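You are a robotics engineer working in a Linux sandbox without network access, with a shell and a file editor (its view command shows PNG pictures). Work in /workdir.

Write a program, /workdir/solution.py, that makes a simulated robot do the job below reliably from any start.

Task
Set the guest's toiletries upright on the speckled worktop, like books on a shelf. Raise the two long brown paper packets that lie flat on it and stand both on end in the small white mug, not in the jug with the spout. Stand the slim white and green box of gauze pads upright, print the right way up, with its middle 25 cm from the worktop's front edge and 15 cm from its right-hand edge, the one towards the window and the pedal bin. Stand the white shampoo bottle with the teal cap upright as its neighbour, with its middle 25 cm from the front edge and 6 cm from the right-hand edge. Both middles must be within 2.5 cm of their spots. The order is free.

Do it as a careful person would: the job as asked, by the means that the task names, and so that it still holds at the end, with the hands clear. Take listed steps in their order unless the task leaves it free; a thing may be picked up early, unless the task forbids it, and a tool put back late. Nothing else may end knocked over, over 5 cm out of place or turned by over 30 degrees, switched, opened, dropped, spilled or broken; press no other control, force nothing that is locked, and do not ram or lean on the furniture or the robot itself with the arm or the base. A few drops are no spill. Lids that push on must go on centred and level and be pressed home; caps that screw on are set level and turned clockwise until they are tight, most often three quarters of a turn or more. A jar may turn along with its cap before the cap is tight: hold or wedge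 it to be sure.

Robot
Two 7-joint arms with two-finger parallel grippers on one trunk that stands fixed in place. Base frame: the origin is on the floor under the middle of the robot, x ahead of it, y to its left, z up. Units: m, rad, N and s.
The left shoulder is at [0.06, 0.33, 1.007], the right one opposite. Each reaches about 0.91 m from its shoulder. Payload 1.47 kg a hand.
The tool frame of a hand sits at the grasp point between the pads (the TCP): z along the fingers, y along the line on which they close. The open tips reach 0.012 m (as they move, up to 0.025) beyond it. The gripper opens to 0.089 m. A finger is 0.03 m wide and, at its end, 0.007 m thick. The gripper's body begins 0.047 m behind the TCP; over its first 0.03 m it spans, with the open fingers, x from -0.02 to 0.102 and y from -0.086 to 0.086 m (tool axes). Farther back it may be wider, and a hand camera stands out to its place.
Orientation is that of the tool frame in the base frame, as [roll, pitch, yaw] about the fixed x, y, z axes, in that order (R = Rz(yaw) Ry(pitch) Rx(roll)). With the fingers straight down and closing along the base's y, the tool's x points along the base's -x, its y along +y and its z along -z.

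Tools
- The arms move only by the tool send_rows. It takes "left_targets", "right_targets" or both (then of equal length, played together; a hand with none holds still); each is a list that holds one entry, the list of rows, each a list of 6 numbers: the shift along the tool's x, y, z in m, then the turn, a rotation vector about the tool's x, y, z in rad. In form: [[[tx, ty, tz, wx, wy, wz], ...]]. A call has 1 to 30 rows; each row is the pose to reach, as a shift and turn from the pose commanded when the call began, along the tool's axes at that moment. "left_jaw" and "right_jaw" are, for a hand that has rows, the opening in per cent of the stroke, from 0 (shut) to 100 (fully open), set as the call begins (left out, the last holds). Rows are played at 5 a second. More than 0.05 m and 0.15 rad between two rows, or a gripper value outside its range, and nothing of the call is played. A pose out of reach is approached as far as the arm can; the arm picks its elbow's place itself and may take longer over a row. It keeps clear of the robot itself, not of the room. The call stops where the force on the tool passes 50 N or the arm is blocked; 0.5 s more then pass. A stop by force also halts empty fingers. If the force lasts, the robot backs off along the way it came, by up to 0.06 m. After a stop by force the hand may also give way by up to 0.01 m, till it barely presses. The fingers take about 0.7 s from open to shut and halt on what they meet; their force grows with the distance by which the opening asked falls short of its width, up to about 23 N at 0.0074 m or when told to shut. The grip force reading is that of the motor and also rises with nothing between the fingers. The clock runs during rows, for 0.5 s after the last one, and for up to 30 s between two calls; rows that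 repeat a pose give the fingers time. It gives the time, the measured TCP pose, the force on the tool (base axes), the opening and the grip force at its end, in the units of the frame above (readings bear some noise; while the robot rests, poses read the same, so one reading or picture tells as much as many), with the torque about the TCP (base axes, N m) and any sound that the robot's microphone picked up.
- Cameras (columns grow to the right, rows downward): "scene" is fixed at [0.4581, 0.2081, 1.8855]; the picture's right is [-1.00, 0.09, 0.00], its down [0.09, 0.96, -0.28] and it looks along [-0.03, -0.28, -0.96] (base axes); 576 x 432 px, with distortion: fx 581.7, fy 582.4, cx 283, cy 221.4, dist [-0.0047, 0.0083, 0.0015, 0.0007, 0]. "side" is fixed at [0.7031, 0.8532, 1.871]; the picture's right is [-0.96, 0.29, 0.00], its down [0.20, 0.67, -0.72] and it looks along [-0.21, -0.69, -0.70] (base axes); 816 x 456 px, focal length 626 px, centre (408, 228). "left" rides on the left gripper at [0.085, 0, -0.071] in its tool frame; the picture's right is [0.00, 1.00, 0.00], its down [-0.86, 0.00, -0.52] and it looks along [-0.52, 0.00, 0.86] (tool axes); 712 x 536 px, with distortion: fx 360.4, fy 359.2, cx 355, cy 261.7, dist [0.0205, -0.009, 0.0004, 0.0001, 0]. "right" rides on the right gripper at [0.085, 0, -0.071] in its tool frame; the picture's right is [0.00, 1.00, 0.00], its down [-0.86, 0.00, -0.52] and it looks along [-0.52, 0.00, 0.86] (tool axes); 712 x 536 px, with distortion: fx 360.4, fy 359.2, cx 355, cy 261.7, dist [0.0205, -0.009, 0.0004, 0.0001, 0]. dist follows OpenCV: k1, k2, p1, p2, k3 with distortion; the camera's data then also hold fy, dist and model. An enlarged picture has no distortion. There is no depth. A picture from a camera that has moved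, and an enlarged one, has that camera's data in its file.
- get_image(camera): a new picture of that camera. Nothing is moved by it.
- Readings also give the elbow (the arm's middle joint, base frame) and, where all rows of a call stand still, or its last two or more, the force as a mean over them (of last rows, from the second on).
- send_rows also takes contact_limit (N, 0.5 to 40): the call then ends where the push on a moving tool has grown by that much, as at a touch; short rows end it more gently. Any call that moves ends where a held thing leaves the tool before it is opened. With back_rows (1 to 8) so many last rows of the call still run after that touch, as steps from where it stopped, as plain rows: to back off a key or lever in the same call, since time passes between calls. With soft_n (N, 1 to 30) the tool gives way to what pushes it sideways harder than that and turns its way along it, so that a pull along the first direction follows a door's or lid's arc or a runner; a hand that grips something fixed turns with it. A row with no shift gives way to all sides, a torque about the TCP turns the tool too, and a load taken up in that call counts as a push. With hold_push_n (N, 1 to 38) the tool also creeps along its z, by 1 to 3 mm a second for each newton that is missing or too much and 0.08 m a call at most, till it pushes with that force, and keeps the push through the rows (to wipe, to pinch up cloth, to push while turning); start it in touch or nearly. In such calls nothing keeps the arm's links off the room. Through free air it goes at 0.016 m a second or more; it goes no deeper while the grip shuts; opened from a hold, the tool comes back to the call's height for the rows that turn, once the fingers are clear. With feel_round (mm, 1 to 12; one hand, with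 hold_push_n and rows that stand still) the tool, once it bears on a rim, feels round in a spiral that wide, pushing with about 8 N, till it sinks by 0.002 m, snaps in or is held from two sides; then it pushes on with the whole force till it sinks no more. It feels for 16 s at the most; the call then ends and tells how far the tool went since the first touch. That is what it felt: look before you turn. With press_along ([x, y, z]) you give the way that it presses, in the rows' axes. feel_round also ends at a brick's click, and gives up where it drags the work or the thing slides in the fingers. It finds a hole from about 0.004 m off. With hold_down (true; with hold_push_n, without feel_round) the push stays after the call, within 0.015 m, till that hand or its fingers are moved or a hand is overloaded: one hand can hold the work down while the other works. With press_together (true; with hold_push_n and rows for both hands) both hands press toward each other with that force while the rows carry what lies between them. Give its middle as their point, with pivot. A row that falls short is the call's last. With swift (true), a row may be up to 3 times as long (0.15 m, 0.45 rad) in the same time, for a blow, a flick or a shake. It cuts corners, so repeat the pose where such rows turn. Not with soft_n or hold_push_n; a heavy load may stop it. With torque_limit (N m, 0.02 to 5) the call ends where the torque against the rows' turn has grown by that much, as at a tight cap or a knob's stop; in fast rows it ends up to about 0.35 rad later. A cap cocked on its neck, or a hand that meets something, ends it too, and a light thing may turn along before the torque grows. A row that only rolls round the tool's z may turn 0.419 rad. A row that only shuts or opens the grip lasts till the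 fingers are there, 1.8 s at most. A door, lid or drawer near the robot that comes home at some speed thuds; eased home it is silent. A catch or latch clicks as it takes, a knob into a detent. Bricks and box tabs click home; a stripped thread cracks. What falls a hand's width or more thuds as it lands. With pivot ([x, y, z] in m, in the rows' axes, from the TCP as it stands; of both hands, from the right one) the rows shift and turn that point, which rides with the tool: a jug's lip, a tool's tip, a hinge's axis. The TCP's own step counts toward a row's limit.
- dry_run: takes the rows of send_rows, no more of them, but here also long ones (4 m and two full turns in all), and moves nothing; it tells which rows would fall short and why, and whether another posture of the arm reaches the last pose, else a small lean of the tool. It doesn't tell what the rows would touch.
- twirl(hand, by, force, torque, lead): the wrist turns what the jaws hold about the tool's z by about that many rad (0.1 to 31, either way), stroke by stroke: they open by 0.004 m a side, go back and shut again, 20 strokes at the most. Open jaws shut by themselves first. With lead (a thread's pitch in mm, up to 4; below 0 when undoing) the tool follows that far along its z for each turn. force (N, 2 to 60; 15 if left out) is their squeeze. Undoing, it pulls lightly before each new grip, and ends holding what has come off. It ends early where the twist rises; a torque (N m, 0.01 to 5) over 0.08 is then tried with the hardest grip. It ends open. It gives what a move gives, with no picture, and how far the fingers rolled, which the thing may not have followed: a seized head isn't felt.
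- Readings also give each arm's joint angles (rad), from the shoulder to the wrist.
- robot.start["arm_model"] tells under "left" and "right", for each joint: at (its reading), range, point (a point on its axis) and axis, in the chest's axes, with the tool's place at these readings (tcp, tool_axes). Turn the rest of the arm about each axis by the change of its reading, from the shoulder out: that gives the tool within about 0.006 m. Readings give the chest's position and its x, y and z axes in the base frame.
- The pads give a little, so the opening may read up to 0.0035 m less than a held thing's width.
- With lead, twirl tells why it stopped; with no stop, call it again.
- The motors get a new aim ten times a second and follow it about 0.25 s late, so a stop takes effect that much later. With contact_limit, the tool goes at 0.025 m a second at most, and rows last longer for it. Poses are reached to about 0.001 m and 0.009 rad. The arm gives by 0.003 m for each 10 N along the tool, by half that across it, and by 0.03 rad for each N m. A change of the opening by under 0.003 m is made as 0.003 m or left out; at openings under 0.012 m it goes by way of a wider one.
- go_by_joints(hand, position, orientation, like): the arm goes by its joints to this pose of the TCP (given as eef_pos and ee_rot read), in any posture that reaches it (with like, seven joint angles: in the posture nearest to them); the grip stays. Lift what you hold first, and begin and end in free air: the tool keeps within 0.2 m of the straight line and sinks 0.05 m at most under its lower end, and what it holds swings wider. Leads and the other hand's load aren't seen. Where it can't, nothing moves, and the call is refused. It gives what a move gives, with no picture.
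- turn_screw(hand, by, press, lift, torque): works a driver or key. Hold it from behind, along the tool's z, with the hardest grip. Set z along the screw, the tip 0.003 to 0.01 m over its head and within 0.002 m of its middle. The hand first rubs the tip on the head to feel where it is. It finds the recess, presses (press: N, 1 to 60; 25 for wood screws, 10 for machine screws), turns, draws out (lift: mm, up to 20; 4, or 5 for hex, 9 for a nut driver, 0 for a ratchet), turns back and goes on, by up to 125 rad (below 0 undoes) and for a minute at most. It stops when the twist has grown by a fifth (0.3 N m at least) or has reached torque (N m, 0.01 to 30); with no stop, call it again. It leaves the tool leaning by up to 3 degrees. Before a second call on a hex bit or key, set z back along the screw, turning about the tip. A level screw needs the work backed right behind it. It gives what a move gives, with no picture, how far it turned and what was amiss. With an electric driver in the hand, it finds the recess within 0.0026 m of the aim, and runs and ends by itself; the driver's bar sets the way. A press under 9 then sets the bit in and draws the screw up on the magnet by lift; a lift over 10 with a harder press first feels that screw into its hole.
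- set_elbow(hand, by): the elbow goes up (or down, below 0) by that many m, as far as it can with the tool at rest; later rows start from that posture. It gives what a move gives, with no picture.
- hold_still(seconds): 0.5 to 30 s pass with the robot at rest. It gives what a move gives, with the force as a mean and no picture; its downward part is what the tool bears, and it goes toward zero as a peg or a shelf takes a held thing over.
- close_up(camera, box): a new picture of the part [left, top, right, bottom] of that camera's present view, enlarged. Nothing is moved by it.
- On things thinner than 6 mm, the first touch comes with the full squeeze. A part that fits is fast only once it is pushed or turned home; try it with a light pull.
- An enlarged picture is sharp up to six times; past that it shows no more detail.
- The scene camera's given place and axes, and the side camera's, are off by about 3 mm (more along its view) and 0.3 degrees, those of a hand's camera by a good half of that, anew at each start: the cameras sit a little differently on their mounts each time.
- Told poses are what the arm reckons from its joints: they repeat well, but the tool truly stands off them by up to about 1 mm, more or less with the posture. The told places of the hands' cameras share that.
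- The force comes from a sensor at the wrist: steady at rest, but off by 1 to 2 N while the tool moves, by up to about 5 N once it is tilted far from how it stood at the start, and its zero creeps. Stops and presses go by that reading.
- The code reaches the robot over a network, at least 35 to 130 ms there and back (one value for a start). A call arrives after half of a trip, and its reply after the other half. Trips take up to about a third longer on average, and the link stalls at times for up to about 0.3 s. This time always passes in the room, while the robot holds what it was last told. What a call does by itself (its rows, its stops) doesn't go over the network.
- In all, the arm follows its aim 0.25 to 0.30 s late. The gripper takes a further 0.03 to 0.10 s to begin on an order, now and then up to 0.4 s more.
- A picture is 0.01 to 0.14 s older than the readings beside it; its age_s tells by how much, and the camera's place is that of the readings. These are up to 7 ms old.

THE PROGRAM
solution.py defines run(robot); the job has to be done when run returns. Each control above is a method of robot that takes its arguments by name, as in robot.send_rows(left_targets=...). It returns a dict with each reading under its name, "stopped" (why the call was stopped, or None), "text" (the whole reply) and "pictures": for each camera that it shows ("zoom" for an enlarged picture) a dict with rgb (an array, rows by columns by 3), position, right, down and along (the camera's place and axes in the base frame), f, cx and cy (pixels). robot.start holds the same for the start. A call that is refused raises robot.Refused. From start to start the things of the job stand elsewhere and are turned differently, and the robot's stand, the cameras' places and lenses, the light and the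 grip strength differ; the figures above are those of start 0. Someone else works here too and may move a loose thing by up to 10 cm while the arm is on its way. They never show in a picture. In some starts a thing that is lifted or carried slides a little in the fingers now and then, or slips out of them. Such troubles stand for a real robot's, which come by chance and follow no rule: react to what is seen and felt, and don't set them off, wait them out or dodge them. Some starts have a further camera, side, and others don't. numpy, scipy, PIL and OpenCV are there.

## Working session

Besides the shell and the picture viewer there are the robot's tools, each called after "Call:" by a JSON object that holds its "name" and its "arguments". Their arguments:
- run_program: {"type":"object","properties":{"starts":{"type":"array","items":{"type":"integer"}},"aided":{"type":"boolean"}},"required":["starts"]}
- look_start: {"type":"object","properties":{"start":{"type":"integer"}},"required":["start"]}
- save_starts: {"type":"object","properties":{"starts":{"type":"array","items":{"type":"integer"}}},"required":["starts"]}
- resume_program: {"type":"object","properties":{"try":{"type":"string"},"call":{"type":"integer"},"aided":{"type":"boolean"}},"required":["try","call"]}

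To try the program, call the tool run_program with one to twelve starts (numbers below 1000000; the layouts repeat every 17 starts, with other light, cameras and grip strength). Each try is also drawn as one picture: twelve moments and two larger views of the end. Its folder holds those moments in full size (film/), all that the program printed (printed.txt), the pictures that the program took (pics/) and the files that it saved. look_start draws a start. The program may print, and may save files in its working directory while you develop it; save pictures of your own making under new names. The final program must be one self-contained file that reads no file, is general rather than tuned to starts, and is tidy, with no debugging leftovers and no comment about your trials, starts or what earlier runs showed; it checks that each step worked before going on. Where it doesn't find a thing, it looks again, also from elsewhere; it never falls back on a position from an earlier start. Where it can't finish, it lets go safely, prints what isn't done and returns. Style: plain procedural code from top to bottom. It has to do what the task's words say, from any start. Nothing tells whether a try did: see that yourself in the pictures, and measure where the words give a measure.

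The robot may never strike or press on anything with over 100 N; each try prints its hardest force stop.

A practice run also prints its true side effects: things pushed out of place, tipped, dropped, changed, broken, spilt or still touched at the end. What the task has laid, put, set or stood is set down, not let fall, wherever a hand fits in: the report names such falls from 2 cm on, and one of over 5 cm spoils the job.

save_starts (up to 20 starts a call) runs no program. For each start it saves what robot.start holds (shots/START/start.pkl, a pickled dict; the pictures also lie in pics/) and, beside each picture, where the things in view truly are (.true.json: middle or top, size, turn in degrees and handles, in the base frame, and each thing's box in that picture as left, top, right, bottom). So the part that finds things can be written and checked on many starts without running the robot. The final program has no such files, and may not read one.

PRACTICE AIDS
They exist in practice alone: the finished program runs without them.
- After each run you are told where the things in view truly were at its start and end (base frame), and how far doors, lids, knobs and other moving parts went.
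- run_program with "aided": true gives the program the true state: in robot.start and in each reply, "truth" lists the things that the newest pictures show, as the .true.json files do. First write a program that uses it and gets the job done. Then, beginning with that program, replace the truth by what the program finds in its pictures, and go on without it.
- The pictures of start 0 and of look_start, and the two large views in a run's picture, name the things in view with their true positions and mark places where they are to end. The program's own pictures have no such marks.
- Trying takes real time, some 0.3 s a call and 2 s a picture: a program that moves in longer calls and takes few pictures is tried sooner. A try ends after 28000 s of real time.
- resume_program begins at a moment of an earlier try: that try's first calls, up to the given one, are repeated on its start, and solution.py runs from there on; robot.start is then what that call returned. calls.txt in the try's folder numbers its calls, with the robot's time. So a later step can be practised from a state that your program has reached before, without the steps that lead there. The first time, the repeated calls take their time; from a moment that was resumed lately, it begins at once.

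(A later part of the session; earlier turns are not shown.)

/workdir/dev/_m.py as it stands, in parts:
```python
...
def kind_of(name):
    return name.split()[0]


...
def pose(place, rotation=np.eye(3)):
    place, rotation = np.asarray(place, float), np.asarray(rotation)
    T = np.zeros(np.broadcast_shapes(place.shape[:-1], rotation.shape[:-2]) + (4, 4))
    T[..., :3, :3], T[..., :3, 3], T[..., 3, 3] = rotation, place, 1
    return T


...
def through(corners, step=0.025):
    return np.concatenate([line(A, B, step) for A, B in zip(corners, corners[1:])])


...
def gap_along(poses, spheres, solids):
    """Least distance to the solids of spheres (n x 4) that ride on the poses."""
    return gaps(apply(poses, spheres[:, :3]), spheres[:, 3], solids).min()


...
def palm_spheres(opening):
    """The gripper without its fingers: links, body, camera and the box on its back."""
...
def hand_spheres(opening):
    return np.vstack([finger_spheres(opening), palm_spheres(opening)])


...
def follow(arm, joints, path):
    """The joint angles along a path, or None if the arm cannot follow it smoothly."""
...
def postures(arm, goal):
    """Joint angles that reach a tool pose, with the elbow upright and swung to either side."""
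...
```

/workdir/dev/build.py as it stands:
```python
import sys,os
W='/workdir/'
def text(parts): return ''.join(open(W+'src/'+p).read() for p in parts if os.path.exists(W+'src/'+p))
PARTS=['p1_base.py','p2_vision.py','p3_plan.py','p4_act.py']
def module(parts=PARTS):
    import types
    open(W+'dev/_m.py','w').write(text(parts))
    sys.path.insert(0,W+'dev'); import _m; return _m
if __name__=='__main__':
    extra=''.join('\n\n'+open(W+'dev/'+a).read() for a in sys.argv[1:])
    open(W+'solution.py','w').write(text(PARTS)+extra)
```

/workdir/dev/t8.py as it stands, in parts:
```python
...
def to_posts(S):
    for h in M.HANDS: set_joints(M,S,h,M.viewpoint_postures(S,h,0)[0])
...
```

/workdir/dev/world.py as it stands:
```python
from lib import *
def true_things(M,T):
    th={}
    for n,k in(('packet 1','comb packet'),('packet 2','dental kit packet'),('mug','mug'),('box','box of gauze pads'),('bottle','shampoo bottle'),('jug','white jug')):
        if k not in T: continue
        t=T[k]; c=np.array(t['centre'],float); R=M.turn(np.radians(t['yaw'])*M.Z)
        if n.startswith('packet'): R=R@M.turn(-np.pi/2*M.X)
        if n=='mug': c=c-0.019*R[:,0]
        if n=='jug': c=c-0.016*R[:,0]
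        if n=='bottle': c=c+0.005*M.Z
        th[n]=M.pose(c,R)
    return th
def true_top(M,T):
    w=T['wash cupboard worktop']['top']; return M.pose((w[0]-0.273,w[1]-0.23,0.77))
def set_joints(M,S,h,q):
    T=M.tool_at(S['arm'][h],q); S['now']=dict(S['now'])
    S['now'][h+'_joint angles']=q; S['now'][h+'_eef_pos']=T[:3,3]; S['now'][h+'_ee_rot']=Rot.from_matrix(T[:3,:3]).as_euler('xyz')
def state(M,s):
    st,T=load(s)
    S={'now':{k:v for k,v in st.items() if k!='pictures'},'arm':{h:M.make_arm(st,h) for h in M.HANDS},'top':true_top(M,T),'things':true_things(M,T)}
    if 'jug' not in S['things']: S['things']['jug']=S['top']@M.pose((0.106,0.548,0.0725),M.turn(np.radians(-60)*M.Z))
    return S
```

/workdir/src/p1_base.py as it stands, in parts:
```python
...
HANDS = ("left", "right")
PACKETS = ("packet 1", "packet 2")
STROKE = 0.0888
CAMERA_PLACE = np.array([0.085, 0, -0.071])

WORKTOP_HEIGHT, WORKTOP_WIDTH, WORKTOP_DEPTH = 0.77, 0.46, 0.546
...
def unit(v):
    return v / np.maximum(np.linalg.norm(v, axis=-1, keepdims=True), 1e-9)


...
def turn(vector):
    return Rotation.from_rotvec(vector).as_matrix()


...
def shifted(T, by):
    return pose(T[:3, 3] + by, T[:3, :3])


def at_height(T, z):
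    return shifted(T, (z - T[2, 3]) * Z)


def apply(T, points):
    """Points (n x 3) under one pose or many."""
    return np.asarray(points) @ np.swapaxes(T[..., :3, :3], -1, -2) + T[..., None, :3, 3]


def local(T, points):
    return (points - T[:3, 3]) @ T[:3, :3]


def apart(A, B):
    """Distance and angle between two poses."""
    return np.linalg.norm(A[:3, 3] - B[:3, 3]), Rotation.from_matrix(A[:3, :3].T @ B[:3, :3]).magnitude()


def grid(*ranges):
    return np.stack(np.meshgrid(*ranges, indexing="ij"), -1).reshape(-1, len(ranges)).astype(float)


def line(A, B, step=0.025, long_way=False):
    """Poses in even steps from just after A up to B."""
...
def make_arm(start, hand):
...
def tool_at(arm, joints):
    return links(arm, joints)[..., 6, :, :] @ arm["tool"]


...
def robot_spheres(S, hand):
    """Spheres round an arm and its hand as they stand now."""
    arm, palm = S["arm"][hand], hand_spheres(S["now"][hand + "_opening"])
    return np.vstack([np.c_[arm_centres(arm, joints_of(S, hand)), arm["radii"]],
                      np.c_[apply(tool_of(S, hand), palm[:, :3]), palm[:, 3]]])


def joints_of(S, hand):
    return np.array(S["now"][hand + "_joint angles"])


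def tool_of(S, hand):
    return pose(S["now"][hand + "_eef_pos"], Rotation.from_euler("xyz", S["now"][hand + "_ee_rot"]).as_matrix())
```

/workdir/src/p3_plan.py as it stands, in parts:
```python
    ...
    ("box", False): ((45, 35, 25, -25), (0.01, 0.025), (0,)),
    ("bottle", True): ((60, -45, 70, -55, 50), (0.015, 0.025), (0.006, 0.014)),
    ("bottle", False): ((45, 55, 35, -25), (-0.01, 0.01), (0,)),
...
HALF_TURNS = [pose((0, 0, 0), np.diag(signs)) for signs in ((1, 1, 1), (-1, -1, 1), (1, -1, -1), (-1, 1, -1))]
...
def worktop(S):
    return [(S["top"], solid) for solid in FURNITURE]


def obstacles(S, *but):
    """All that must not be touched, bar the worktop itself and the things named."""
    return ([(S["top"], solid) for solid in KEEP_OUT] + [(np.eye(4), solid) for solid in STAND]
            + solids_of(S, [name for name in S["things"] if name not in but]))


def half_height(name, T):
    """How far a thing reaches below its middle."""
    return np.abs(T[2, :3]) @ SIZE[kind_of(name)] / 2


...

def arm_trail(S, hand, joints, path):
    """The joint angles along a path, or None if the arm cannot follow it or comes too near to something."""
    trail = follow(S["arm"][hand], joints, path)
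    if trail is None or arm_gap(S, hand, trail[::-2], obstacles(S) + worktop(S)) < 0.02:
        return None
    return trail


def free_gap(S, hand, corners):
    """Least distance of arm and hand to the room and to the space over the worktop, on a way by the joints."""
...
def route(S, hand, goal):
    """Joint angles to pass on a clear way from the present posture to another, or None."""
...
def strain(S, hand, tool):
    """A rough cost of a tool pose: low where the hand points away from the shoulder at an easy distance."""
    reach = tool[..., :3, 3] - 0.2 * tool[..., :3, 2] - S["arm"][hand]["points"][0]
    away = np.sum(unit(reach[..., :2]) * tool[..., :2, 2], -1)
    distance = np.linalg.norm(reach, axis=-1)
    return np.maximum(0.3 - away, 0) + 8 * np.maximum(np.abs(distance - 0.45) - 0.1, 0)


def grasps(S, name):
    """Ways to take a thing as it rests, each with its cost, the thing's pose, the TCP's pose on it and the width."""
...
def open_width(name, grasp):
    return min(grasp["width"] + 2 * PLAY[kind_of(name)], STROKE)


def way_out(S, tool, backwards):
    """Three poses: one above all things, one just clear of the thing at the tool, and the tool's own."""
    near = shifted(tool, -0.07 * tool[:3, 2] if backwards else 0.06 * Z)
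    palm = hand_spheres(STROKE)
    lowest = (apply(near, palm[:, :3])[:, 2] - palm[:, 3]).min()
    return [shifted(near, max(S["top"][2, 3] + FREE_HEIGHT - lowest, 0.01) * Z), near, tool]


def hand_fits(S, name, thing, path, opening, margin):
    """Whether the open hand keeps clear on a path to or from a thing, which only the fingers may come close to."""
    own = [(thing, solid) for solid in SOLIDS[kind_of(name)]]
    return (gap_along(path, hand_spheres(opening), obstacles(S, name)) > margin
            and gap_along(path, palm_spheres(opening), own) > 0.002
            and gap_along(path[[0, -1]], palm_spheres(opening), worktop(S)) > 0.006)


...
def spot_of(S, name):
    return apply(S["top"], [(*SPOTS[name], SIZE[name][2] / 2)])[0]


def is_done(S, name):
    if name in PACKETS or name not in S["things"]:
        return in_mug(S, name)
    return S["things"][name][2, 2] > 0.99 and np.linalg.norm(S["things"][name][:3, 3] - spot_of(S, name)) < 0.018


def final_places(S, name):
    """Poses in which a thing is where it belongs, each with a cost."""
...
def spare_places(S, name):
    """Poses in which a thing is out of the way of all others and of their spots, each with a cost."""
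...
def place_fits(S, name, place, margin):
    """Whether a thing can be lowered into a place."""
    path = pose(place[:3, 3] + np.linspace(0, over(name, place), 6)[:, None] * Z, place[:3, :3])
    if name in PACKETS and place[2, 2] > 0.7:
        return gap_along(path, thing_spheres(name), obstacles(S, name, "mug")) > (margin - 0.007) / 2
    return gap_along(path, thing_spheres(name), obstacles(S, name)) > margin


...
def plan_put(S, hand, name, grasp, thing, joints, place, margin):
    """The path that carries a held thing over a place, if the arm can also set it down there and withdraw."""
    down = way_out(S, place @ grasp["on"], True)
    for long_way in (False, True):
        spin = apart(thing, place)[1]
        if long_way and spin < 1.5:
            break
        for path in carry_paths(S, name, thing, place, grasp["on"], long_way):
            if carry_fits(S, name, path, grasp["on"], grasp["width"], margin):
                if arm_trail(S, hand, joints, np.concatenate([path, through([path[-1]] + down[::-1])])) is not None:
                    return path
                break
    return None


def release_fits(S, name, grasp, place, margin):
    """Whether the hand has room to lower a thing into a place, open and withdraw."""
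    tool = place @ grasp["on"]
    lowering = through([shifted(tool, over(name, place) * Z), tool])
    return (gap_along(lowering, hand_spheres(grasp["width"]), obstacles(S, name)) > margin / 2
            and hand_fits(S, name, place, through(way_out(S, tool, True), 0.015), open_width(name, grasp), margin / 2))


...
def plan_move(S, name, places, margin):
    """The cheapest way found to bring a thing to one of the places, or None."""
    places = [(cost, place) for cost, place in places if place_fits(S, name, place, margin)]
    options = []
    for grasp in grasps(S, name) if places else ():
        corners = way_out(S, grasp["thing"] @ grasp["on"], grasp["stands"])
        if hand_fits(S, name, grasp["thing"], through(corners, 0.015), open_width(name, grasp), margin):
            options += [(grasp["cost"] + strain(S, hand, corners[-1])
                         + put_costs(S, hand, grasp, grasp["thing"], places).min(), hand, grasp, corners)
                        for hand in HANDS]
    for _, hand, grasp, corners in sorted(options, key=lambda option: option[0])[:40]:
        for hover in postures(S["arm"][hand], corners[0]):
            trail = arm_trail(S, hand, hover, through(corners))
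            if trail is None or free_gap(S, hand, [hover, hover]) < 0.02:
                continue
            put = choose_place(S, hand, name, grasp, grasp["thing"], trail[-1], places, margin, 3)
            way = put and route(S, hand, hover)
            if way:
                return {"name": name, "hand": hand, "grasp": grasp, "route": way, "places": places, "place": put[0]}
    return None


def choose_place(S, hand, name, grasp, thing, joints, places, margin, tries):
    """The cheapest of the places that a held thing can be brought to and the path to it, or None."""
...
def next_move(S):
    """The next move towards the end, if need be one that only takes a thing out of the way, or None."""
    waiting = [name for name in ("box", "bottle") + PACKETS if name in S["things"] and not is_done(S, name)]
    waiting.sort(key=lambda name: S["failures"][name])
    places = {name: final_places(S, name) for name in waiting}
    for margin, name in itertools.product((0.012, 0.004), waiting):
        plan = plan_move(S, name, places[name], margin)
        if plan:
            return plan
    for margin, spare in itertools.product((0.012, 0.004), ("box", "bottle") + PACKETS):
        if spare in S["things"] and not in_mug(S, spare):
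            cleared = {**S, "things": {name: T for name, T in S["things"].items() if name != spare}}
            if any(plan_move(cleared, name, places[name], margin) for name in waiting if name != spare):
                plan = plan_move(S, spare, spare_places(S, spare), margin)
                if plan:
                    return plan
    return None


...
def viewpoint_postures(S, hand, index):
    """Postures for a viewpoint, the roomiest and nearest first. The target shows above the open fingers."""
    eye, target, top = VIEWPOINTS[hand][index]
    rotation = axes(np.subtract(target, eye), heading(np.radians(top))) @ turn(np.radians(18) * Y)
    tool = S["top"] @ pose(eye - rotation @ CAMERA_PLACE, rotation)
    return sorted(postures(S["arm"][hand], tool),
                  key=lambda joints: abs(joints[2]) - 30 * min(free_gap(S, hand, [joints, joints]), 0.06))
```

```bash
cd /workdir/dev; cat > t9.py <<'E'
from t8 import *
s=int(sys.argv[1]); name=sys.argv[2]; margin=float(sys.argv[3])
S=state(M,s); to_posts(S); S['failures']=collections.Counter()
for n in sys.argv[4:]:
    S['things'][n]=M.pose(M.spot_of(S,n))
places=[(c,p) for c,p in M.final_places(S,name) if M.place_fits(S,name,p,margin)]
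print(len(places))
for g in M.grasps(S,name):
    T=g['thing']@g['on']; corners=M.way_out(S,T,g['stands']); path=M.through(corners,0.015); op=M.open_width(name,g)
    own=[(g['thing'],x) for x in M.SOLIDS[M.kind_of(name)]]
    o=f"c{g['cost']:.2f} z{T[:3,2]} x{T[2,0]:.1f} obs {M.gap_along(path,M.hand_spheres(op),M.obstacles(S,name)):.3f} own {M.gap_along(path,M.palm_spheres(op),own):.3f} top {M.gap_along(path,M.palm_spheres(op),M.worktop(S)):.3f}"
    if M.hand_fits(S,name,g['thing'],path,op,margin):
        fits=[p for c,p in places if M.release_fits(S,name,g,p,margin)]
        o+=f' fits {len(fits)}'
        for h in M.HANDS:
            o+=' '+h+':'
            for q in M.postures(S['arm'][h],corners[0]):
                tr=M.follow(S['arm'][h],q,M.through(corners))
                if tr is None: o+='F'; continue
                if M.arm_trail(S,h,q,M.through(corners)) is None: o+='A'; continue
                if M.free_gap(S,h,[q,q])<0.02: o+='H'; continue
                o+='+' if M.choose_place(S,h,name,g,g['thing'],tr[-1],places,margin,3) else 'P'
    print(o)
E
python t9.py 9 bottle 0.004 box
```

```text
84
c0.00 z[-0.    0.87 -0.5 ] x0.9 obs 0.062 own 0.002 top 0.112
c0.15 z[-0.    0.87 -0.5 ] x0.9 obs 0.068 own 0.009 top 0.117 fits 60 left: right:PAPA
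c0.25 z[-0.    0.87 -0.5 ] x0.9 obs 0.066 own 0.005 top 0.122 fits 62 left: right:PAPA
c0.40 z[-0.    0.87 -0.5 ] x0.9 obs 0.072 own 0.013 top 0.127 fits 60 left: right:PAPA
c0.15 z[ 0.   -0.71 -0.71] x-0.7 obs 0.043 own -0.003 top 0.094
c0.30 z[ 0.   -0.71 -0.71] x-0.7 obs 0.045 own 0.004 top 0.100 fits 63 left:PPPPP right:PPPPP
c0.40 z[ 0.   -0.71 -0.71] x-0.7 obs 0.051 own 0.003 top 0.104 fits 63 left:PPPPP right:PPPPP
c0.55 z[ 0.   -0.71 -0.71] x-0.7 obs 0.053 own 0.010 top 0.110 fits 63 left:PPPPP right:PPPPP
c0.30 z[-0.    0.94 -0.34] x0.9 obs 0.064 own 0.004 top 0.094 fits 43 left: right:PAPA
c0.45 z[-0.    0.94 -0.34] x0.9 obs 0.070 own 0.012 top 0.098 fits 47 left: right:PFPA
c0.55 z[-0.    0.94 -0.34] x0.9 obs 0.066 own 0.009 top 0.104 fits 45 left: right:PAPA
c0.70 z[-0.    0.94 -0.34] x0.9 obs 0.072 own 0.017 top 0.108 fits 50 left: right:PAPA
c0.45 z[ 0.   -0.82 -0.57] x-0.8 obs 0.036 own 0.002 top 0.072
c0.60 z[ 0.   -0.82 -0.57] x-0.8 obs 0.039 own 0.009 top 0.076 fits 55 left:PFPPP right:PPPP
c0.70 z[ 0.   -0.82 -0.57] x-0.8 obs 0.044 own 0.005 top 0.082 fits 53 left:PFPPP right:PPPPP
c0.85 z[ 0.   -0.82 -0.57] x-0.8 obs 0.047 own 0.012 top 0.086 fits 57 left:PFPPP right:PPPP
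c0.60 z[-0.    0.77 -0.64] x0.8 obs 0.061 own -0.003 top 0.125
c0.75 z[-0.    0.77 -0.64] x0.8 obs 0.067 own 0.005 top 0.130 fits 63 left: right:PAPA
c0.85 z[-0.    0.77 -0.64] x0.8 obs 0.064 own 0.001 top 0.135
c1.00 z[-0.    0.77 -0.64] x0.8 obs 0.070 own 0.007 top 0.140 fits 63 left: right:PAPA
c0.00 z[ 0.   -0.87 -0.5 ] x0.9 obs 0.032 own 0.002 top 0.110
c0.15 z[ 0.   -0.87 -0.5 ] x0.9 obs 0.035 own 0.009 top 0.114 fits 60 left:PPPPP right:PPPP
c0.25 z[ 0.   -0.87 -0.5 ] x0.9 obs 0.040 own 0.005 top 0.120 fits 62 left:PPPPP right:PPPP
c0.40 z[ 0.   -0.87 -0.5 ] x0.9 obs 0.043 own 0.013 top 0.124 fits 60 left:PPPPP right:PPPP
c0.15 z[-0.    0.71 -0.71] x-0.7 obs 0.061 own -0.003 top 0.103
c0.30 z[-0.    0.71 -0.71] x-0.7 obs 0.066 own 0.004 top 0.111 fits 63 left: right:PAPA
c0.40 z[-0.    0.71 -0.71] x-0.7 obs 0.064 own 0.003 top 0.112 fits 63 left: right:PAPA
c0.55 z[-0.    0.71 -0.71] x-0.7 obs 0.070 own 0.010 top 0.120 fits 63 left: right:PAPA
c0.30 z[ 0.   -0.94 -0.34] x0.9 obs 0.024 own 0.004 top 0.091 fits 43 left:PPPAP right:PPPP
c0.45 z[ 0.   -0.94 -0.34] x0.9 obs 0.027 own 0.012 top 0.094 fits 47 left:PPPA right:PPPP
c0.55 z[ 0.   -0.94 -0.34] x0.9 obs 0.033 own 0.009 top 0.101 fits 45 left:PPPAP right:PPPP
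c0.70 z[ 0.   -0.94 -0.34] x0.9 obs 0.035 own 0.017 top 0.104 fits 50 left:PPPA right:PPPP
c0.45 z[-0.    0.82 -0.57] x-0.8 obs 0.062 own 0.002 top 0.082
c0.60 z[-0.    0.82 -0.57] x-0.8 obs 0.068 own 0.009 top 0.089 fits 55 left: right:PAPA
c0.70 z[-0.    0.82 -0.57] x-0.8 obs 0.065 own 0.005 top 0.091 fits 53 left: right:PAPA
c0.85 z[-0.    0.82 -0.57] x-0.8 obs 0.071 own 0.012 top 0.098 fits 57 left: right:PAPA
c0.60 z[ 0.   -0.77 -0.64] x0.8 obs 0.040 own -0.003 top 0.125
c0.75 z[ 0.   -0.77 -0.64] x0.8 obs 0.042 own 0.005 top 0.130 fits 63 left:PPPPP right:PPPPP
c0.85 z[ 0.   -0.77 -0.64] x0.8 obs 0.048 own 0.001 top 0.135
c1.00 z[ 0.   -0.77 -0.64] x0.8 obs 0.050 own 0.007 top 0.140 fits 63 left:PPPPP right:PPPPP
```

```bash
cd /workdir; python - <<'E'
s=open('/workdir/src/p3_plan.py').read()
s=s.replace('''def arm_trail(S, hand, joints, path):''','''def arm_trail(S, hand, joints, path, *held):''').replace("trail[::-2], obstacles(S) + worktop(S))","trail[::-2], obstacles(S, *held) + worktop(S))")
s=s.replace('''                if arm_trail(S, hand, joints, np.concatenate([path, through([path[-1]] + down[::-1])])) is not None:
''','''                whole = np.concatenate([path, through([path[-1]] + down[::-1])])
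                if arm_trail(S, hand, joints, whole, name) is not None:
''')
s=s.replace("return np.maximum(0.3 - away, 0) + 8","return 0.3 * np.maximum(0.3 - away, 0) + np.maximum(-away, 0) + 8")
s=s.replace('''("bottle", True): ((60, -45, 70, -55, 50), (0.015, 0.025), (0.006, 0.014)),''','''("bottle", True): ((60, -45, 70, -55, 50), (0.02, 0.028), (0.013,)),''')
open('/workdir/src/p3_plan.py','w').write(s)
E
cd dev; export OMP_NUM_THREADS=1 OPENBLAS_NUM_THREADS=1; (python t8.py 0 1 2 3 4 5 6 7 8 > a.txt 2>&1 & sleep 1; python t8.py 9 10 11 12 13 14 15 16 > b.txt 2>&1; wait); cat a.txt b.txt
```

```text
0 True box:r c0.0 az0/0->0/0 0s | bottle:r c0.1 az90/-45->-0/-45 0s | packet 1:l c0.0 az-16/45->-15/-39 0s | packet 2:l c0.0 az2/45->-15/-38 0s
1 True bottle:r c0.1 az90/-45->-0/-45 0s | packet 1:l c0.2 az9/45->-15/-39 0s | box:r c0.1 az0/20->0/20 0s | packet 2:r c0.1 az0/35->-0/-48 0s
2 True box:r c0.1 az0/20->0/20 0s | bottle:r c0.1 az90/-45->-0/-45 0s | packet 1:l c0.0 az-2/45->15/-39 0s | packet 2:r c0.3 az-7/25->15/-58 0s
3 True box:r c0.1 az0/20->0/20 0s | bottle:r c0.1 az90/-45->-0/-45 0s | packet 2:r c0.1 az0/35->30/-49 20s | packet 1:l c0.1 az-87/35->15/-48 22s
4 True bottle:r c0.1 az90/-45->-0/-45 0s | packet 1:r c0.0 az57/45->15/-39 0s | box:r c0.1 az0/20->0/20 0s | packet 2:r c0.1 az0/35->30/-48 0s
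5 True box:r c0.1 az0/20->0/20 0s | bottle:r c0.0 az90/60->-0/60 0s | packet 1:r c0.0 az0/45->15/-39 0s | packet 2:r c0.0 az-1/45->15/-38 0s
6 True box:r c0.1 az0/20->0/20 0s | bottle:r c0.0 az90/60->-0/60 0s | packet 1:l c0.0 az41/45->-0/-39 0s | packet 2:r c0.1 az0/35->15/-48 0s
7 True box:r c0.1 az180/20->-0/20 0s | bottle:l c0.1 az-90/-45->-30/-45 0s | packet 1:l c0.3 az-90/25->15/-59 0s | packet 2:r c0.1 az0/35->30/-48 0s
8 True box:r c0.1 az0/20->-30/20 0s | bottle:r c0.0 az90/60->-0/60 0s | packet 1:l c0.0 az-8/45->-15/-39 0s | packet 2:r c0.0 az0/45->-0/-38 0s
9 True box:l c0.6 az0/40->-30/40 0s | bottle:r c0.1 az90/-45->-0/-45 0s | packet 1:r c0.1 az16/35->15/-49 0s | packet 2:r c0.3 az0/25->-0/-61 0s
10 True box:r c0.1 az0/20->0/20 0s | packet 1:l c0.0 az-43/45->15/-39 0s | bottle:r c0.1 az90/-45->-0/-45 0s | packet 2:r c0.1 az0/35->30/-48 0s
11 True packet 1:r c0.9 az-99/0->15/-84 7s | packet 2:r c0.1 az0/35->15/-48 7s | box:r c0.3 az180/-20->-0/-20 6s | bottle:r c0.1 az-90/-45->0/-45 1s
12 True box:r c0.1 az0/20->60/20 0s | bottle:r c0.0 az90/60->-0/60 0s | packet 2:l c0.3 az-1/25->-0/-59 23s | packet 1:l c0.1 az-77/35->-0/-48 29s
13 True box:r c0.3 az0/20->0/20 0s | bottle:r c0.0 az90/60->-0/60 0s | packet 1:l c0.0 az0/45->-15/-39 0s | packet 2:r c0.0 az-2/45->15/-41 0s
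14 True box:r c0.0 az0/0->0/0 2s | bottle:r c0.1 az90/-45->-0/-45 1s | packet 2:l c0.0 az23/45->-0/-39 6s | packet 1:l c0.2 az18/45->-0/-38 6s
15 True box:r c0.0 az0/0->0/0 0s | bottle:r c0.1 az-90/-45->0/-45 0s | packet 1:l c0.1 az-8/35->-15/-49 0s | packet 2:r c0.1 az0/35->15/-51 0s
16 True box:r c0.1 az0/20->0/20 0s | bottle:r c0.0 az90/60->-0/60 0s | packet 1:l c0.0 az-3/45->-15/-39 0s | packet 2:r c0.1 az0/35->15/-51 0s
```

```bash
cd /workdir; cat > src/p2_vision.py <<'E'


# ---------------------------------------------------------------- pictures

def camera_pose(picture):
    return pose(picture["position"], np.array([picture["right"], picture["down"], picture["along"]]).T)


def project(view, points):
    """Pixels and depths of points."""
    seen = local(view["pose"], points)
    depth = np.maximum(seen[..., 2:], 1e-3)
    return view["centre"] + view["f"] * seen[..., :2] / depth, depth[..., 0]


def view_of(picture, camera):
    return {"pose": camera, "f": picture["f"], "centre": np.array([picture["cx"], picture["cy"]]),
            "size": np.array(picture["rgb"].shape[1::-1])}


def take_view(S, hand):
    """A picture of a hand's camera, enlarged to the part that shows the worktop and what stands on it."""
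    first = S["robot"].start
    mount = np.linalg.inv(tool_of({"now": first}, hand)) @ camera_pose(first["pictures"][hand])
    whole = view_of(first["pictures"][hand], tool_of(S, hand) @ mount)
    region = np.vstack([grid((-0.04, 0.42), (-0.04, 0.6), (0,)), grid((0.02, 0.36), (0.04, 0.42), (0.2,))])
    pixels = np.clip(project(whole, apply(S["top"], region))[0], 0, whole["size"])
    half = whole["size"] / 2 * max((np.ptp(pixels, axis=0) / whole["size"]).max(), 0.4)
    middle = np.clip((pixels.min(0) + pixels.max(0)) / 2, half, whole["size"] - half)
    box = [int(side) for side in np.r_[middle - half, middle + half]]
    picture = S["robot"].close_up(camera=hand, box=box)["pictures"]["zoom"]
    return {**view_of(picture, camera_pose(picture)), "rgb": picture["rgb"],
            "robot": np.vstack([robot_spheres(S, side) for side in HANDS])}


def find_worktop(S, views):
    return True


def update_things(S, views, search):
    pass
E
cat > src/p4_act.py <<'E'


# ---------------------------------------------------------------- moving

def send(S, hand, path, **options):
    """Take the TCP through the poses of a path. Returns why it stopped short, or None."""
    for first in range(0, len(path), 28):
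        steps = np.linalg.inv(tool_of(S, hand)) @ path[first:first + 28]
        rows = np.c_[steps[:, :3, 3], Rotation.from_matrix(steps[:, :3, :3]).as_rotvec()]
        S["now"] = S["robot"].send_rows(**{hand + "_targets": [rows.tolist()]}, **options)
        if S["now"]["stopped"]:
            return S["now"]["stopped"]
    return None


def set_jaws(S, hand, opening):
    S["now"] = S["robot"].send_rows(**{hand + "_targets": [[[0.0] * 6] * 4],
                                       hand + "_jaw": float(min(100 * opening / STROKE, 100))})


def go(S, hand, corners):
    """Take an arm through a list of postures, in legs short enough to keep to the planned way."""
    for corner in corners:
        begin = joints_of(S, hand)
        legs = int(np.abs((corner - begin) * (1, 1, 1, 1, 0.7, 1, 0.3)).max() / 0.9) + 1
        for joints in np.linspace(begin, corner, legs + 1)[1:]:
            tool = tool_at(S["arm"][hand], joints)
            try:
                S["now"] = S["robot"].go_by_joints(
                    hand=hand, position=tool[:3, 3].tolist(), like=joints.tolist(),
                    orientation=Rotation.from_matrix(tool[:3, :3]).as_euler("xyz").tolist())
            except S["robot"].Refused:
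                return False
            if S["now"]["stopped"]:
                return False
    return True


def go_to_viewpoint(S, hand, index):
    for joints in viewpoint_postures(S, hand, index):
        way = route(S, hand, joints)
        if way and go(S, hand, way):
            return True
    return False


def withdraw(S, hand, backwards):
    """Take the empty hand up above all things, by the freer of two ways."""
    ways = [through(way_out(S, tool_of(S, hand), back)[::-1], 0.015) for back in (backwards, not backwards)]
    palm = hand_spheres(S["now"][hand + "_opening"])
    merits = [min(gap_along(way[2:], palm, obstacles(S)), 0) - (arm_trail(S, hand, joints_of(S, hand), way) is None)
              for way in ways]
    send(S, hand, ways[int(merits[1] > merits[0] + 0.004)])
    set_jaws(S, hand, STROKE)


def lower(S, hand, goal):
    """Go to a pose, slowly at the end, and stop at a touch. Returns whether there was one."""
    tool = tool_of(S, hand)
    last = shifted(goal, unit(tool[:3, 3] - goal[:3, 3]) * min(0.012, apart(tool, goal)[0] / 2))
    return bool(send(S, hand, np.concatenate([line(tool, last, 0.006), line(last, goal, 0.002)]), contact_limit=3))


# ---------------------------------------------------------------- the job

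SQUEEZE = {"packet": 0.0053, "box": 0.0047, "bottle": 0.012}  # how far the jaws are set under a thing's width


def watch(S):
    """Look with both cameras from where they stand, and follow what has moved."""
    update_things(S, [take_view(S, hand) for hand in HANDS], False)


def survey(S, thorough):
    """Look the worktop over from several sides and end with both hands at their posts. True if all is found."""
    views = []
    for indices in ((1, 0), (3, 2, 0)):
        for hand, index in itertools.product(HANDS, indices):
            if go_to_viewpoint(S, hand, index) and (index or len(indices) == 2):
                views.append(take_view(S, hand))
        S["top found"] = S["top found"] or find_worktop(S, views)
        if S["top found"]:
            update_things(S, views, True)
        complete = S["top found"] and len(S["things"]) == len(THINGS)
        if complete and not thorough:
            break
    return complete


def holds(S, hand, name, width):
    return -SQUEEZE[kind_of(name)] + 0.0015 < S["now"][hand + "_opening"] - width < 0.006


def take(S, plan):
    """Bring the hand to a thing in stages, with a look before each, and grip it. True if it is held."""
    name, hand, grasp = plan["name"], plan["hand"], plan["grasp"]
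    S["things"][name] = grasp["thing"]
    opening = open_width(name, grasp)
    set_jaws(S, hand, opening)
    for stage in (1, 2, 3):
        watch(S)
        if name not in S["things"]:
            return False
        corners = way_out(S, S["things"][name] @ grasp["on"], grasp["stands"])
        distance, angle = apart(tool_of(S, hand), corners[stage - 1])
        if distance > (0.04, 0.02, 0.008)[stage - 1] or angle > (0.4, 0.2, 0.12)[stage - 1]:
            return False
        if stage == 3:
            break
        path = through([tool_of(S, hand)] + corners[1:], 0.015)
        if (not hand_fits(S, name, S["things"][name], path, opening, 0.001)
                or arm_trail(S, hand, joints_of(S, hand), path) is None):
            return False
        if send(S, hand, line(tool_of(S, hand), corners[1], 0.015)):
            return False
        if stage == 2 and lower(S, hand, corners[2]) and apart(tool_of(S, hand), corners[2])[0] > 0.003:
            return False
    set_jaws(S, hand, grasp["width"] - SQUEEZE[kind_of(name)])
    return holds(S, hand, name, grasp["width"])


def set_down(S, hand, name, tool):
    """Lower a held thing till it bears. True if that is about where it should."""
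    touched = lower(S, hand, shifted(tool, -0.004 * Z)) or lower(S, hand, shifted(tool, -0.014 * Z))
    return not touched or tool_of(S, hand)[2, 3] - tool[2, 3] < (0.025 if name in PACKETS else 0.009)


def put(S, plan):
    """Carry a held thing to its place, watching it in the fingers and the place itself, and set it down there."""
    name, hand, grasp = plan["name"], plan["hand"], dict(plan["grasp"])
    S["held"] = (name, hand)
    send(S, hand, line(tool_of(S, hand), shifted(tool_of(S, hand), 0.03 * Z), 0.008))
    for attempt in range(9):
        if not holds(S, hand, name, grasp["width"]):
            return
        S["things"][name] = tool_of(S, hand) @ np.linalg.inv(grasp["on"])
        watch(S)
        thing = S["things"][name]
        grasp["on"] = np.linalg.inv(thing) @ tool_of(S, hand)
        found = None
        for spare, margin in itertools.product((False, True)[plan["spare"] or attempt > 5:], (0.012, 0.004, 0)):
            places = spare_places(S, name) if spare else final_places(S, name)
            places = [(cost, T) for cost, T in places if place_fits(S, name, T, margin)]
            found = places and choose_place(S, hand, name, grasp, thing, joints_of(S, hand), places, margin, 12)
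            if found:
                break
        if not found:
            break
        place, path = found
        distance, angle = apart(tool_of(S, hand), path[-1])
        if send(S, hand, path) or distance > 0.02 or angle > 0.15:
            continue
        if set_down(S, hand, name, place @ grasp["on"]):
            S["things"][name] = tool_of(S, hand) @ np.linalg.inv(grasp["on"])
            return
        send(S, hand, line(tool_of(S, hand), path[-1], 0.01))
    thing = tool_of(S, hand) @ np.linalg.inv(grasp["on"])
    set_down(S, hand, name, at_height(thing, S["top"][2, 3] + half_height(name, thing)) @ grasp["on"])


def carry_out(S, plan):
    name, hand, grasp = plan["name"], plan["hand"], plan["grasp"]
    if not go(S, hand, plan["route"]):
        return
    taken = take(S, plan)
    if taken:
        put(S, plan)
    S["held"] = None
    set_jaws(S, hand, open_width(name, grasp))
    withdraw(S, hand, taken or grasp["stands"])


def run(robot):
    S = {"robot": robot, "now": robot.start, "arm": {hand: make_arm(robot.start, hand) for hand in HANDS},
         "top": pose((0.31, -WORKTOP_WIDTH / 2, WORKTOP_HEIGHT)), "top found": False, "things": {}, "held": None,
         "failures": dict.fromkeys(TO_DO, 0)}
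    stuck = 0
    for moves_left in range(14, -1, -1):
        survey(S, stuck > 0)
        if all(is_done(S, name) for name in TO_DO) or not moves_left:
            break
        plan = next_move(S) if S["top found"] else None
        stuck = 0 if plan else stuck + 1
        if stuck > 2:
            break
        if plan:
            S["failures"][plan["name"]] += 1
            carry_out(S, plan)
    left = [name for name in TO_DO if not is_done(S, name)]
    print("Not done: " + ", ".join(left) if left else "Both packets stand in the mug, box and bottle on their spots.")
E
python - <<'E'
s=open('/workdir/src/p1_base.py').read()
s=s.replace('''PACKETS = ("packet 1", "packet 2")
''','''PACKETS = ("packet 1", "packet 2")
TO_DO = ("box", "bottle") + PACKETS
THINGS = TO_DO + ("mug", "jug")
''')
open('/workdir/src/p1_base.py','w').write(s)
s=open('/workdir/src/p3_plan.py').read()
s=s.replace('("box", "bottle") + PACKETS','TO_DO')
s=s.replace('''"route": way, "places": places, "place": put[0]}''','''"route": way, "place": put[0], "spare": False}''')
s=s.replace('''                plan = plan_move(S, spare, spare_places(S, spare), margin)
                if plan:
                    return plan
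''','''                plan = plan_move(S, spare, spare_places(S, spare), margin)
                if plan:
                    return {**plan, "spare": True}
''')
open('/workdir/src/p3_plan.py','w').write(s)
E
cat > dev/hook.py <<'E'
# ---- development hook
import pickle as _pk, time as _tm
np.set_printoptions(precision=3, suppress=True, linewidth=200)
_LOG = []; _TR = {}; _LINES = []; _D = {}
_NAMES = {'comb packet': 'packet 1', 'dental kit packet': 'packet 2', 'mug': 'mug', 'box of gauze pads': 'box', 'shampoo bottle': 'bottle', 'white jug': 'jug'}
def _say(*a): _LINES.append(' '.join(str(x) for x in a))
class _Spy:
    def __init__(self, r): self.r = r; self.start = r.start; self.Refused = r.Refused; self.n = 0; self.note(r.start)
    def note(self, out):
        for t in out.get('truth') or []: _TR[t['name']] = t
        _D['truth'] = out.get('truth')
    def __getattr__(self, k):
        def f(**kw):
            self.n += 1
            try: out = getattr(self.r, k)(**kw)
            except self.Refused as e:
                _say('  REFUSED', k, e); raise
            self.note(out)
            if out.get('stopped'): _say('  stop', self.n, k, out['stopped'], '|', [out[h + '_eef_pos'] for h in HANDS if h + '_targets' in kw or kw.get('hand') == h])
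            if k == 'go_by_joints':
                e = np.abs(np.array(out[kw['hand'] + '_joint angles']) - kw['like']).max()
                if e > 0.06: _say('  joints off', kw['hand'], np.array(kw['like']), out[kw['hand'] + '_joint angles'])
            return out
        return f
_take_view = take_view
def take_view(S, hand):
    v = _take_view(S, hand); v['hand'] = hand; v['truth'] = _D['truth']; v['call'] = S['robot'].n
    return v
def _record(S, views, search):
    import copy
    e = {'views': [{k: (cv2.imencode('.png', x)[1] if k == 'rgb' else x) for k, x in v.items() if k in ('pose', 'f', 'centre', 'size', 'rgb', 'robot', 'hand', 'truth', 'call')} for v in views],
         'search': search, 'things': copy.deepcopy(S['things']), 'held': S['held'], 'top': S['top'].copy(), 'truth': copy.deepcopy(_TR),
         'now': {k: v for k, v in S['now'].items() if k not in ('pictures', 'text', 'truth', 'arm_model')}}
    _LOG.append(e); return e
def _true_pose(n, t):
    c = np.array(t['centre'], float); R = turn(np.radians(t['yaw']) * Z)
    if n.startswith('packet'): R = R @ turn(-np.pi / 2 * X)
    if n == 'mug': c = c - 0.019 * R[:, 0]
    if n == 'jug': c = c - 0.016 * R[:, 0]
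    if n == 'bottle': c = c + 0.005 * Z
    return pose(c, R)
_next_move = next_move
def next_move(S):
    t = _tm.process_time(); p = _next_move(S)
    if p:
        g = p['grasp']; a = g['thing'] @ g['on']; e = p['place'] @ g['on']
        az = lambda T: np.degrees(np.arctan2(T[1, 2], T[0, 2])); tl = lambda T: np.degrees(np.arccos(-T[2, 2])) * (1 if T[2, 0] >= 0 else -1)
        _say(f"PLAN call {S['robot'].n} {p['name']}:{p['hand']} az{az(a):.0f}/{tl(a):.0f}->{az(e):.0f}/{tl(e):.0f} spare={p['spare']} {_tm.process_time()-t:.0f}s")
    else: _say('PLAN none')
    _D.setdefault('plans', []).append((p['name'] + ('*' if p['spare'] else '')) if p else 'none')
    return p
_take = take
def take(S, plan):
    r = _take(S, plan); h = plan['hand']; _say(' take', r, S['now'][h + '_opening'], S['now'][h + '_grasp_force'], 'call', S['robot'].n)
    if not r: _D['plans'][-1] += '(x)'
    return r
_set_down = set_down
def set_down(S, hand, name, tool):
    r = _set_down(S, hand, name, tool); _say(' set_down', r, 'dz %.4f' % (tool_of(S, hand)[2, 3] - tool[2, 3]), 'F', S['now'][hand + '_wrist_force'], 'open', S['now'][hand + '_opening']); return r
_holds = holds
def holds(S, hand, name, width):
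    r = _holds(S, hand, name, width)
    if not r: _say(' not held', name, S['now'][hand + '_opening']); _D['plans'][-1] += '(lost)'
    return r
_run = run
def run(robot):
    spy = _Spy(robot); t = _tm.process_time()
    try: _run(spy)
    finally:
        _pk.dump({'log': _LOG, 'start': {k: v for k, v in robot.start.items() if k != 'pictures'}}, open('log.pkl', 'wb'))
        open('notes.txt', 'w').write('\n'.join(_LINES) + '\n')
        print(_D.get('plans'), 'cpu %.0f' % (_tm.process_time() - t), 'looks', len(_LOG))
E
cat > dev/oracle.py <<'E'
def find_worktop(S, views):
    w = _TR['wash cupboard worktop']['top']; S['top'] = pose((w[0] - 0.273, w[1] - 0.23, 0.77)); return True
def update_things(S, views, search):
    e = _record(S, views, search)
    for k, n in _NAMES.items():
        if k not in _TR: continue
        t = _TR[k]; T = _true_pose(n, t); old = S['things'].get(n)
        if S['held'] and S['held'][0] == n:
            _say('  held', n, 'truth-est', np.array(t['centre']) - old[:3, 3], {a: b for a, b in t.items() if a in ('yaw', 'tilt')}); continue
        if t['tilt'] > 4:
            _say('  tilted', n, {a: b for a, b in t.items() if a not in ('box', 'name')})
            if old is not None and n in PACKETS: S['things'][n] = pose(t['centre'], old[:3, :3])
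            continue
        if old is not None:
            if n in PACKETS or n == 'box': T = min((T @ F for F in HALF_TURNS[:4 if n in PACKETS else 2]), key=lambda A: apart(A, old)[1])
            if n == 'bottle': T = min((T @ F for F in HALF_TURNS[:2]), key=lambda A: apart(A, old)[1])
            d = apart(T, old)
            if d[0] > 0.004: _say('  MOVED', n, T[:3, 3] - old[:3, 3], round(np.degrees(d[1])), 'call', S['robot'].n)
        S['things'][n] = T
    import copy; e['after'] = copy.deepcopy(S['things'])
E
cd dev; python build.py hook.py oracle.py; python -c "import ast;ast.parse(open('/workdir/solution.py').read())"
```

```text
(no output)
```

Call:
{"name": "run_program", "arguments": {"starts": [0,5], "aided": true}}

```text
start 0: the program ran to its end; ended at 238 s after 158 calls; force stops 0; side effects: none; picture: runs/007_start0/film.png
truly, at the start (base frame, m): dental kit packet middle [0.489, 0.103, 0.776], turned 92.0 degrees; mug middle [0.664, 0.041, 0.817], turned 100.0 degrees; comb packet middle [0.428, -0.065, 0.774], turned -106.0 degrees; shampoo bottle middle [0.356, -0.22, 0.867], turned -90.0 degrees; wash cupboard worktop top [0.609, -0.062, 0.77], turned -90.0 degrees; box of gauze pads middle [0.46, -0.155, 0.822], turned 0.0 degrees; shampoo bottle flip lid middle [0.356, -0.22, 0.97], turned to -0.0 degrees (shut 0.0, open 150.0); white jug middle [0.45, 0.242, 0.843], turned -60.0 degrees; kettle lid middle [0.711, 0.279, 0.985], turned to -0.0 degrees (shut 0.0, open 82.0); shower gel bottle flip lid middle [0.8, -0.25, 0.95], turned to -0.0 degrees (shut 0.0, open 150.0); lid middle [0.8, 0.0, 1.036], turned -90.0 degrees
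truly, at the end (base frame, m): dental kit packet middle [0.683, 0.02, 0.864], turned -103.0 degrees; mug middle [0.664, 0.041, 0.817], turned 100.0 degrees; comb packet middle [0.694, 0.018, 0.861], turned 77.0 degrees; shampoo bottle middle [0.586, -0.233, 0.867], turned 180.0 degrees; wash cupboard worktop top [0.609, -0.062, 0.77], turned -90.0 degrees; box of gauze pads middle [0.586, -0.142, 0.822], turned 0.0 degrees; shampoo bottle flip lid middle [0.586, -0.233, 0.97], turned to -0.0 degrees (shut 0.0, open 150.0); white jug middle [0.45, 0.242, 0.843], turned -60.0 degrees; kettle lid middle [0.711, 0.279, 0.985], turned to -0.0 degrees (shut 0.0, open 82.0)
truly, parts that move: shampoo bottle flip lid turns from 0 (shut) to 150 (open) degrees: -0 at the start, -0 to -0 on the way, -0 at the end; kettle lid turns from 0 (shut) to 82 (open) degrees: -0 at the start, -0 to -0 on the way, -0 at the end; shower gel bottle flip lid turns from 0 (shut) to 150 (open) degrees: -0 at the start, -0 to -0 on the way, -0 at the end; kettle switch turns from 0 (shut) to 14 (open) degrees: 0 at the start, 0 to 0 on the way, 0 at the end; wash cupboard drawer slides from 0 (shut) to 415 (open) mm: 0 at the start, 0 to 0 on the way, 0 at the end; spray bottle trigger turns from 0 (shut) to 20 (open) degrees: -0 at the start, -0 to -0 on the way, -0 at the end; top drawer unit drawer slides from 0 (shut) to 415 (open) mm: 0 at the start, 0 to 0 on the way, 0 at the end
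Both packets stand in the mug, box and bottle on their spots.
['box', 'bottle', 'packet 1', 'packet 2'] cpu 3 looks 25

start 5: the program ran to its end; ended at 231 s after 157 calls; force stops 0; side effects: none; picture: runs/007_start5/film.png
truly, at the start (base frame, m): dental kit packet middle [0.445, 0.102, 0.776], turned -91.0 degrees; mug middle [0.661, -0.006, 0.817], turned 18.0 degrees; comb packet middle [0.46, 0.01, 0.774], turned -90.0 degrees; shampoo bottle middle [0.466, -0.204, 0.867], turned -90.0 degrees; wash cupboard worktop top [0.609, -0.062, 0.77], turned -90.0 degrees; box of gauze pads middle [0.467, -0.045, 0.822], turned 0.0 degrees; shampoo bottle flip lid middle [0.466, -0.204, 0.97], turned to -0.0 degrees (shut 0.0, open 150.0); white jug middle [0.45, 0.242, 0.843], turned -60.0 degrees; kettle lid middle [0.711, 0.279, 0.985], turned to -0.0 degrees (shut 0.0, open 82.0); kettle switch middle [0.613, 0.227, 0.808], turned to 0.0 degrees (shut 0.0, open 14.0); sponge middle [0.565, 0.25, 0.786]; lid middle [0.8, 0.0, 1.036], turned -90.0 degrees; kettle middle [0.71, 0.251, 0.884], turned -90.0 degrees
truly, at the end (base frame, m): dental kit packet middle [0.656, -0.009, 0.866], turned 103.0 degrees; mug middle [0.661, -0.006, 0.817], turned 18.0 degrees; comb packet middle [0.668, -0.002, 0.859], turned 111.0 degrees; shampoo bottle middle [0.587, -0.232, 0.867], turned 180.0 degrees; wash cupboard worktop top [0.609, -0.062, 0.77], turned -90.0 degrees; box of gauze pads middle [0.587, -0.141, 0.822], turned 0.0 degrees; shampoo bottle flip lid middle [0.587, -0.232, 0.97], turned to -0.0 degrees (shut 0.0, open 150.0); white jug middle [0.45, 0.242, 0.843], turned -60.0 degrees; kettle lid middle [0.711, 0.279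, 0.985], turned to -0.0 degrees (shut 0.0, open 82.0)
truly, parts that move: shampoo bottle flip lid turns from 0 (shut) to 150 (open) degrees: -0 at the start, -0 to -0 on the way, -0 at the end; kettle lid turns from 0 (shut) to 82 (open) degrees: -0 at the start, -0 to -0 on the way, -0 at the end; kettle switch turns from 0 (shut) to 14 (open) degrees: 0 at the start, 0 to 0 on the way, 0 at the end; shower gel bottle flip lid turns from 0 (shut) to 150 (open) degrees: -0 at the start, -0 to -0 on the way, -0 at the end; wash cupboard drawer slides from 0 (shut) to 415 (open) mm: 0 at the start, 0 to 0 on the way, 0 at the end; top drawer unit drawer slides from 0 (shut) to 415 (open) mm: 0 at the start, 0 to 0 on the way, 0 at the end
Both packets stand in the mug, box and bottle on their spots.
['box', 'bottle', 'packet 1', 'packet 2'] cpu 3 looks 25
```

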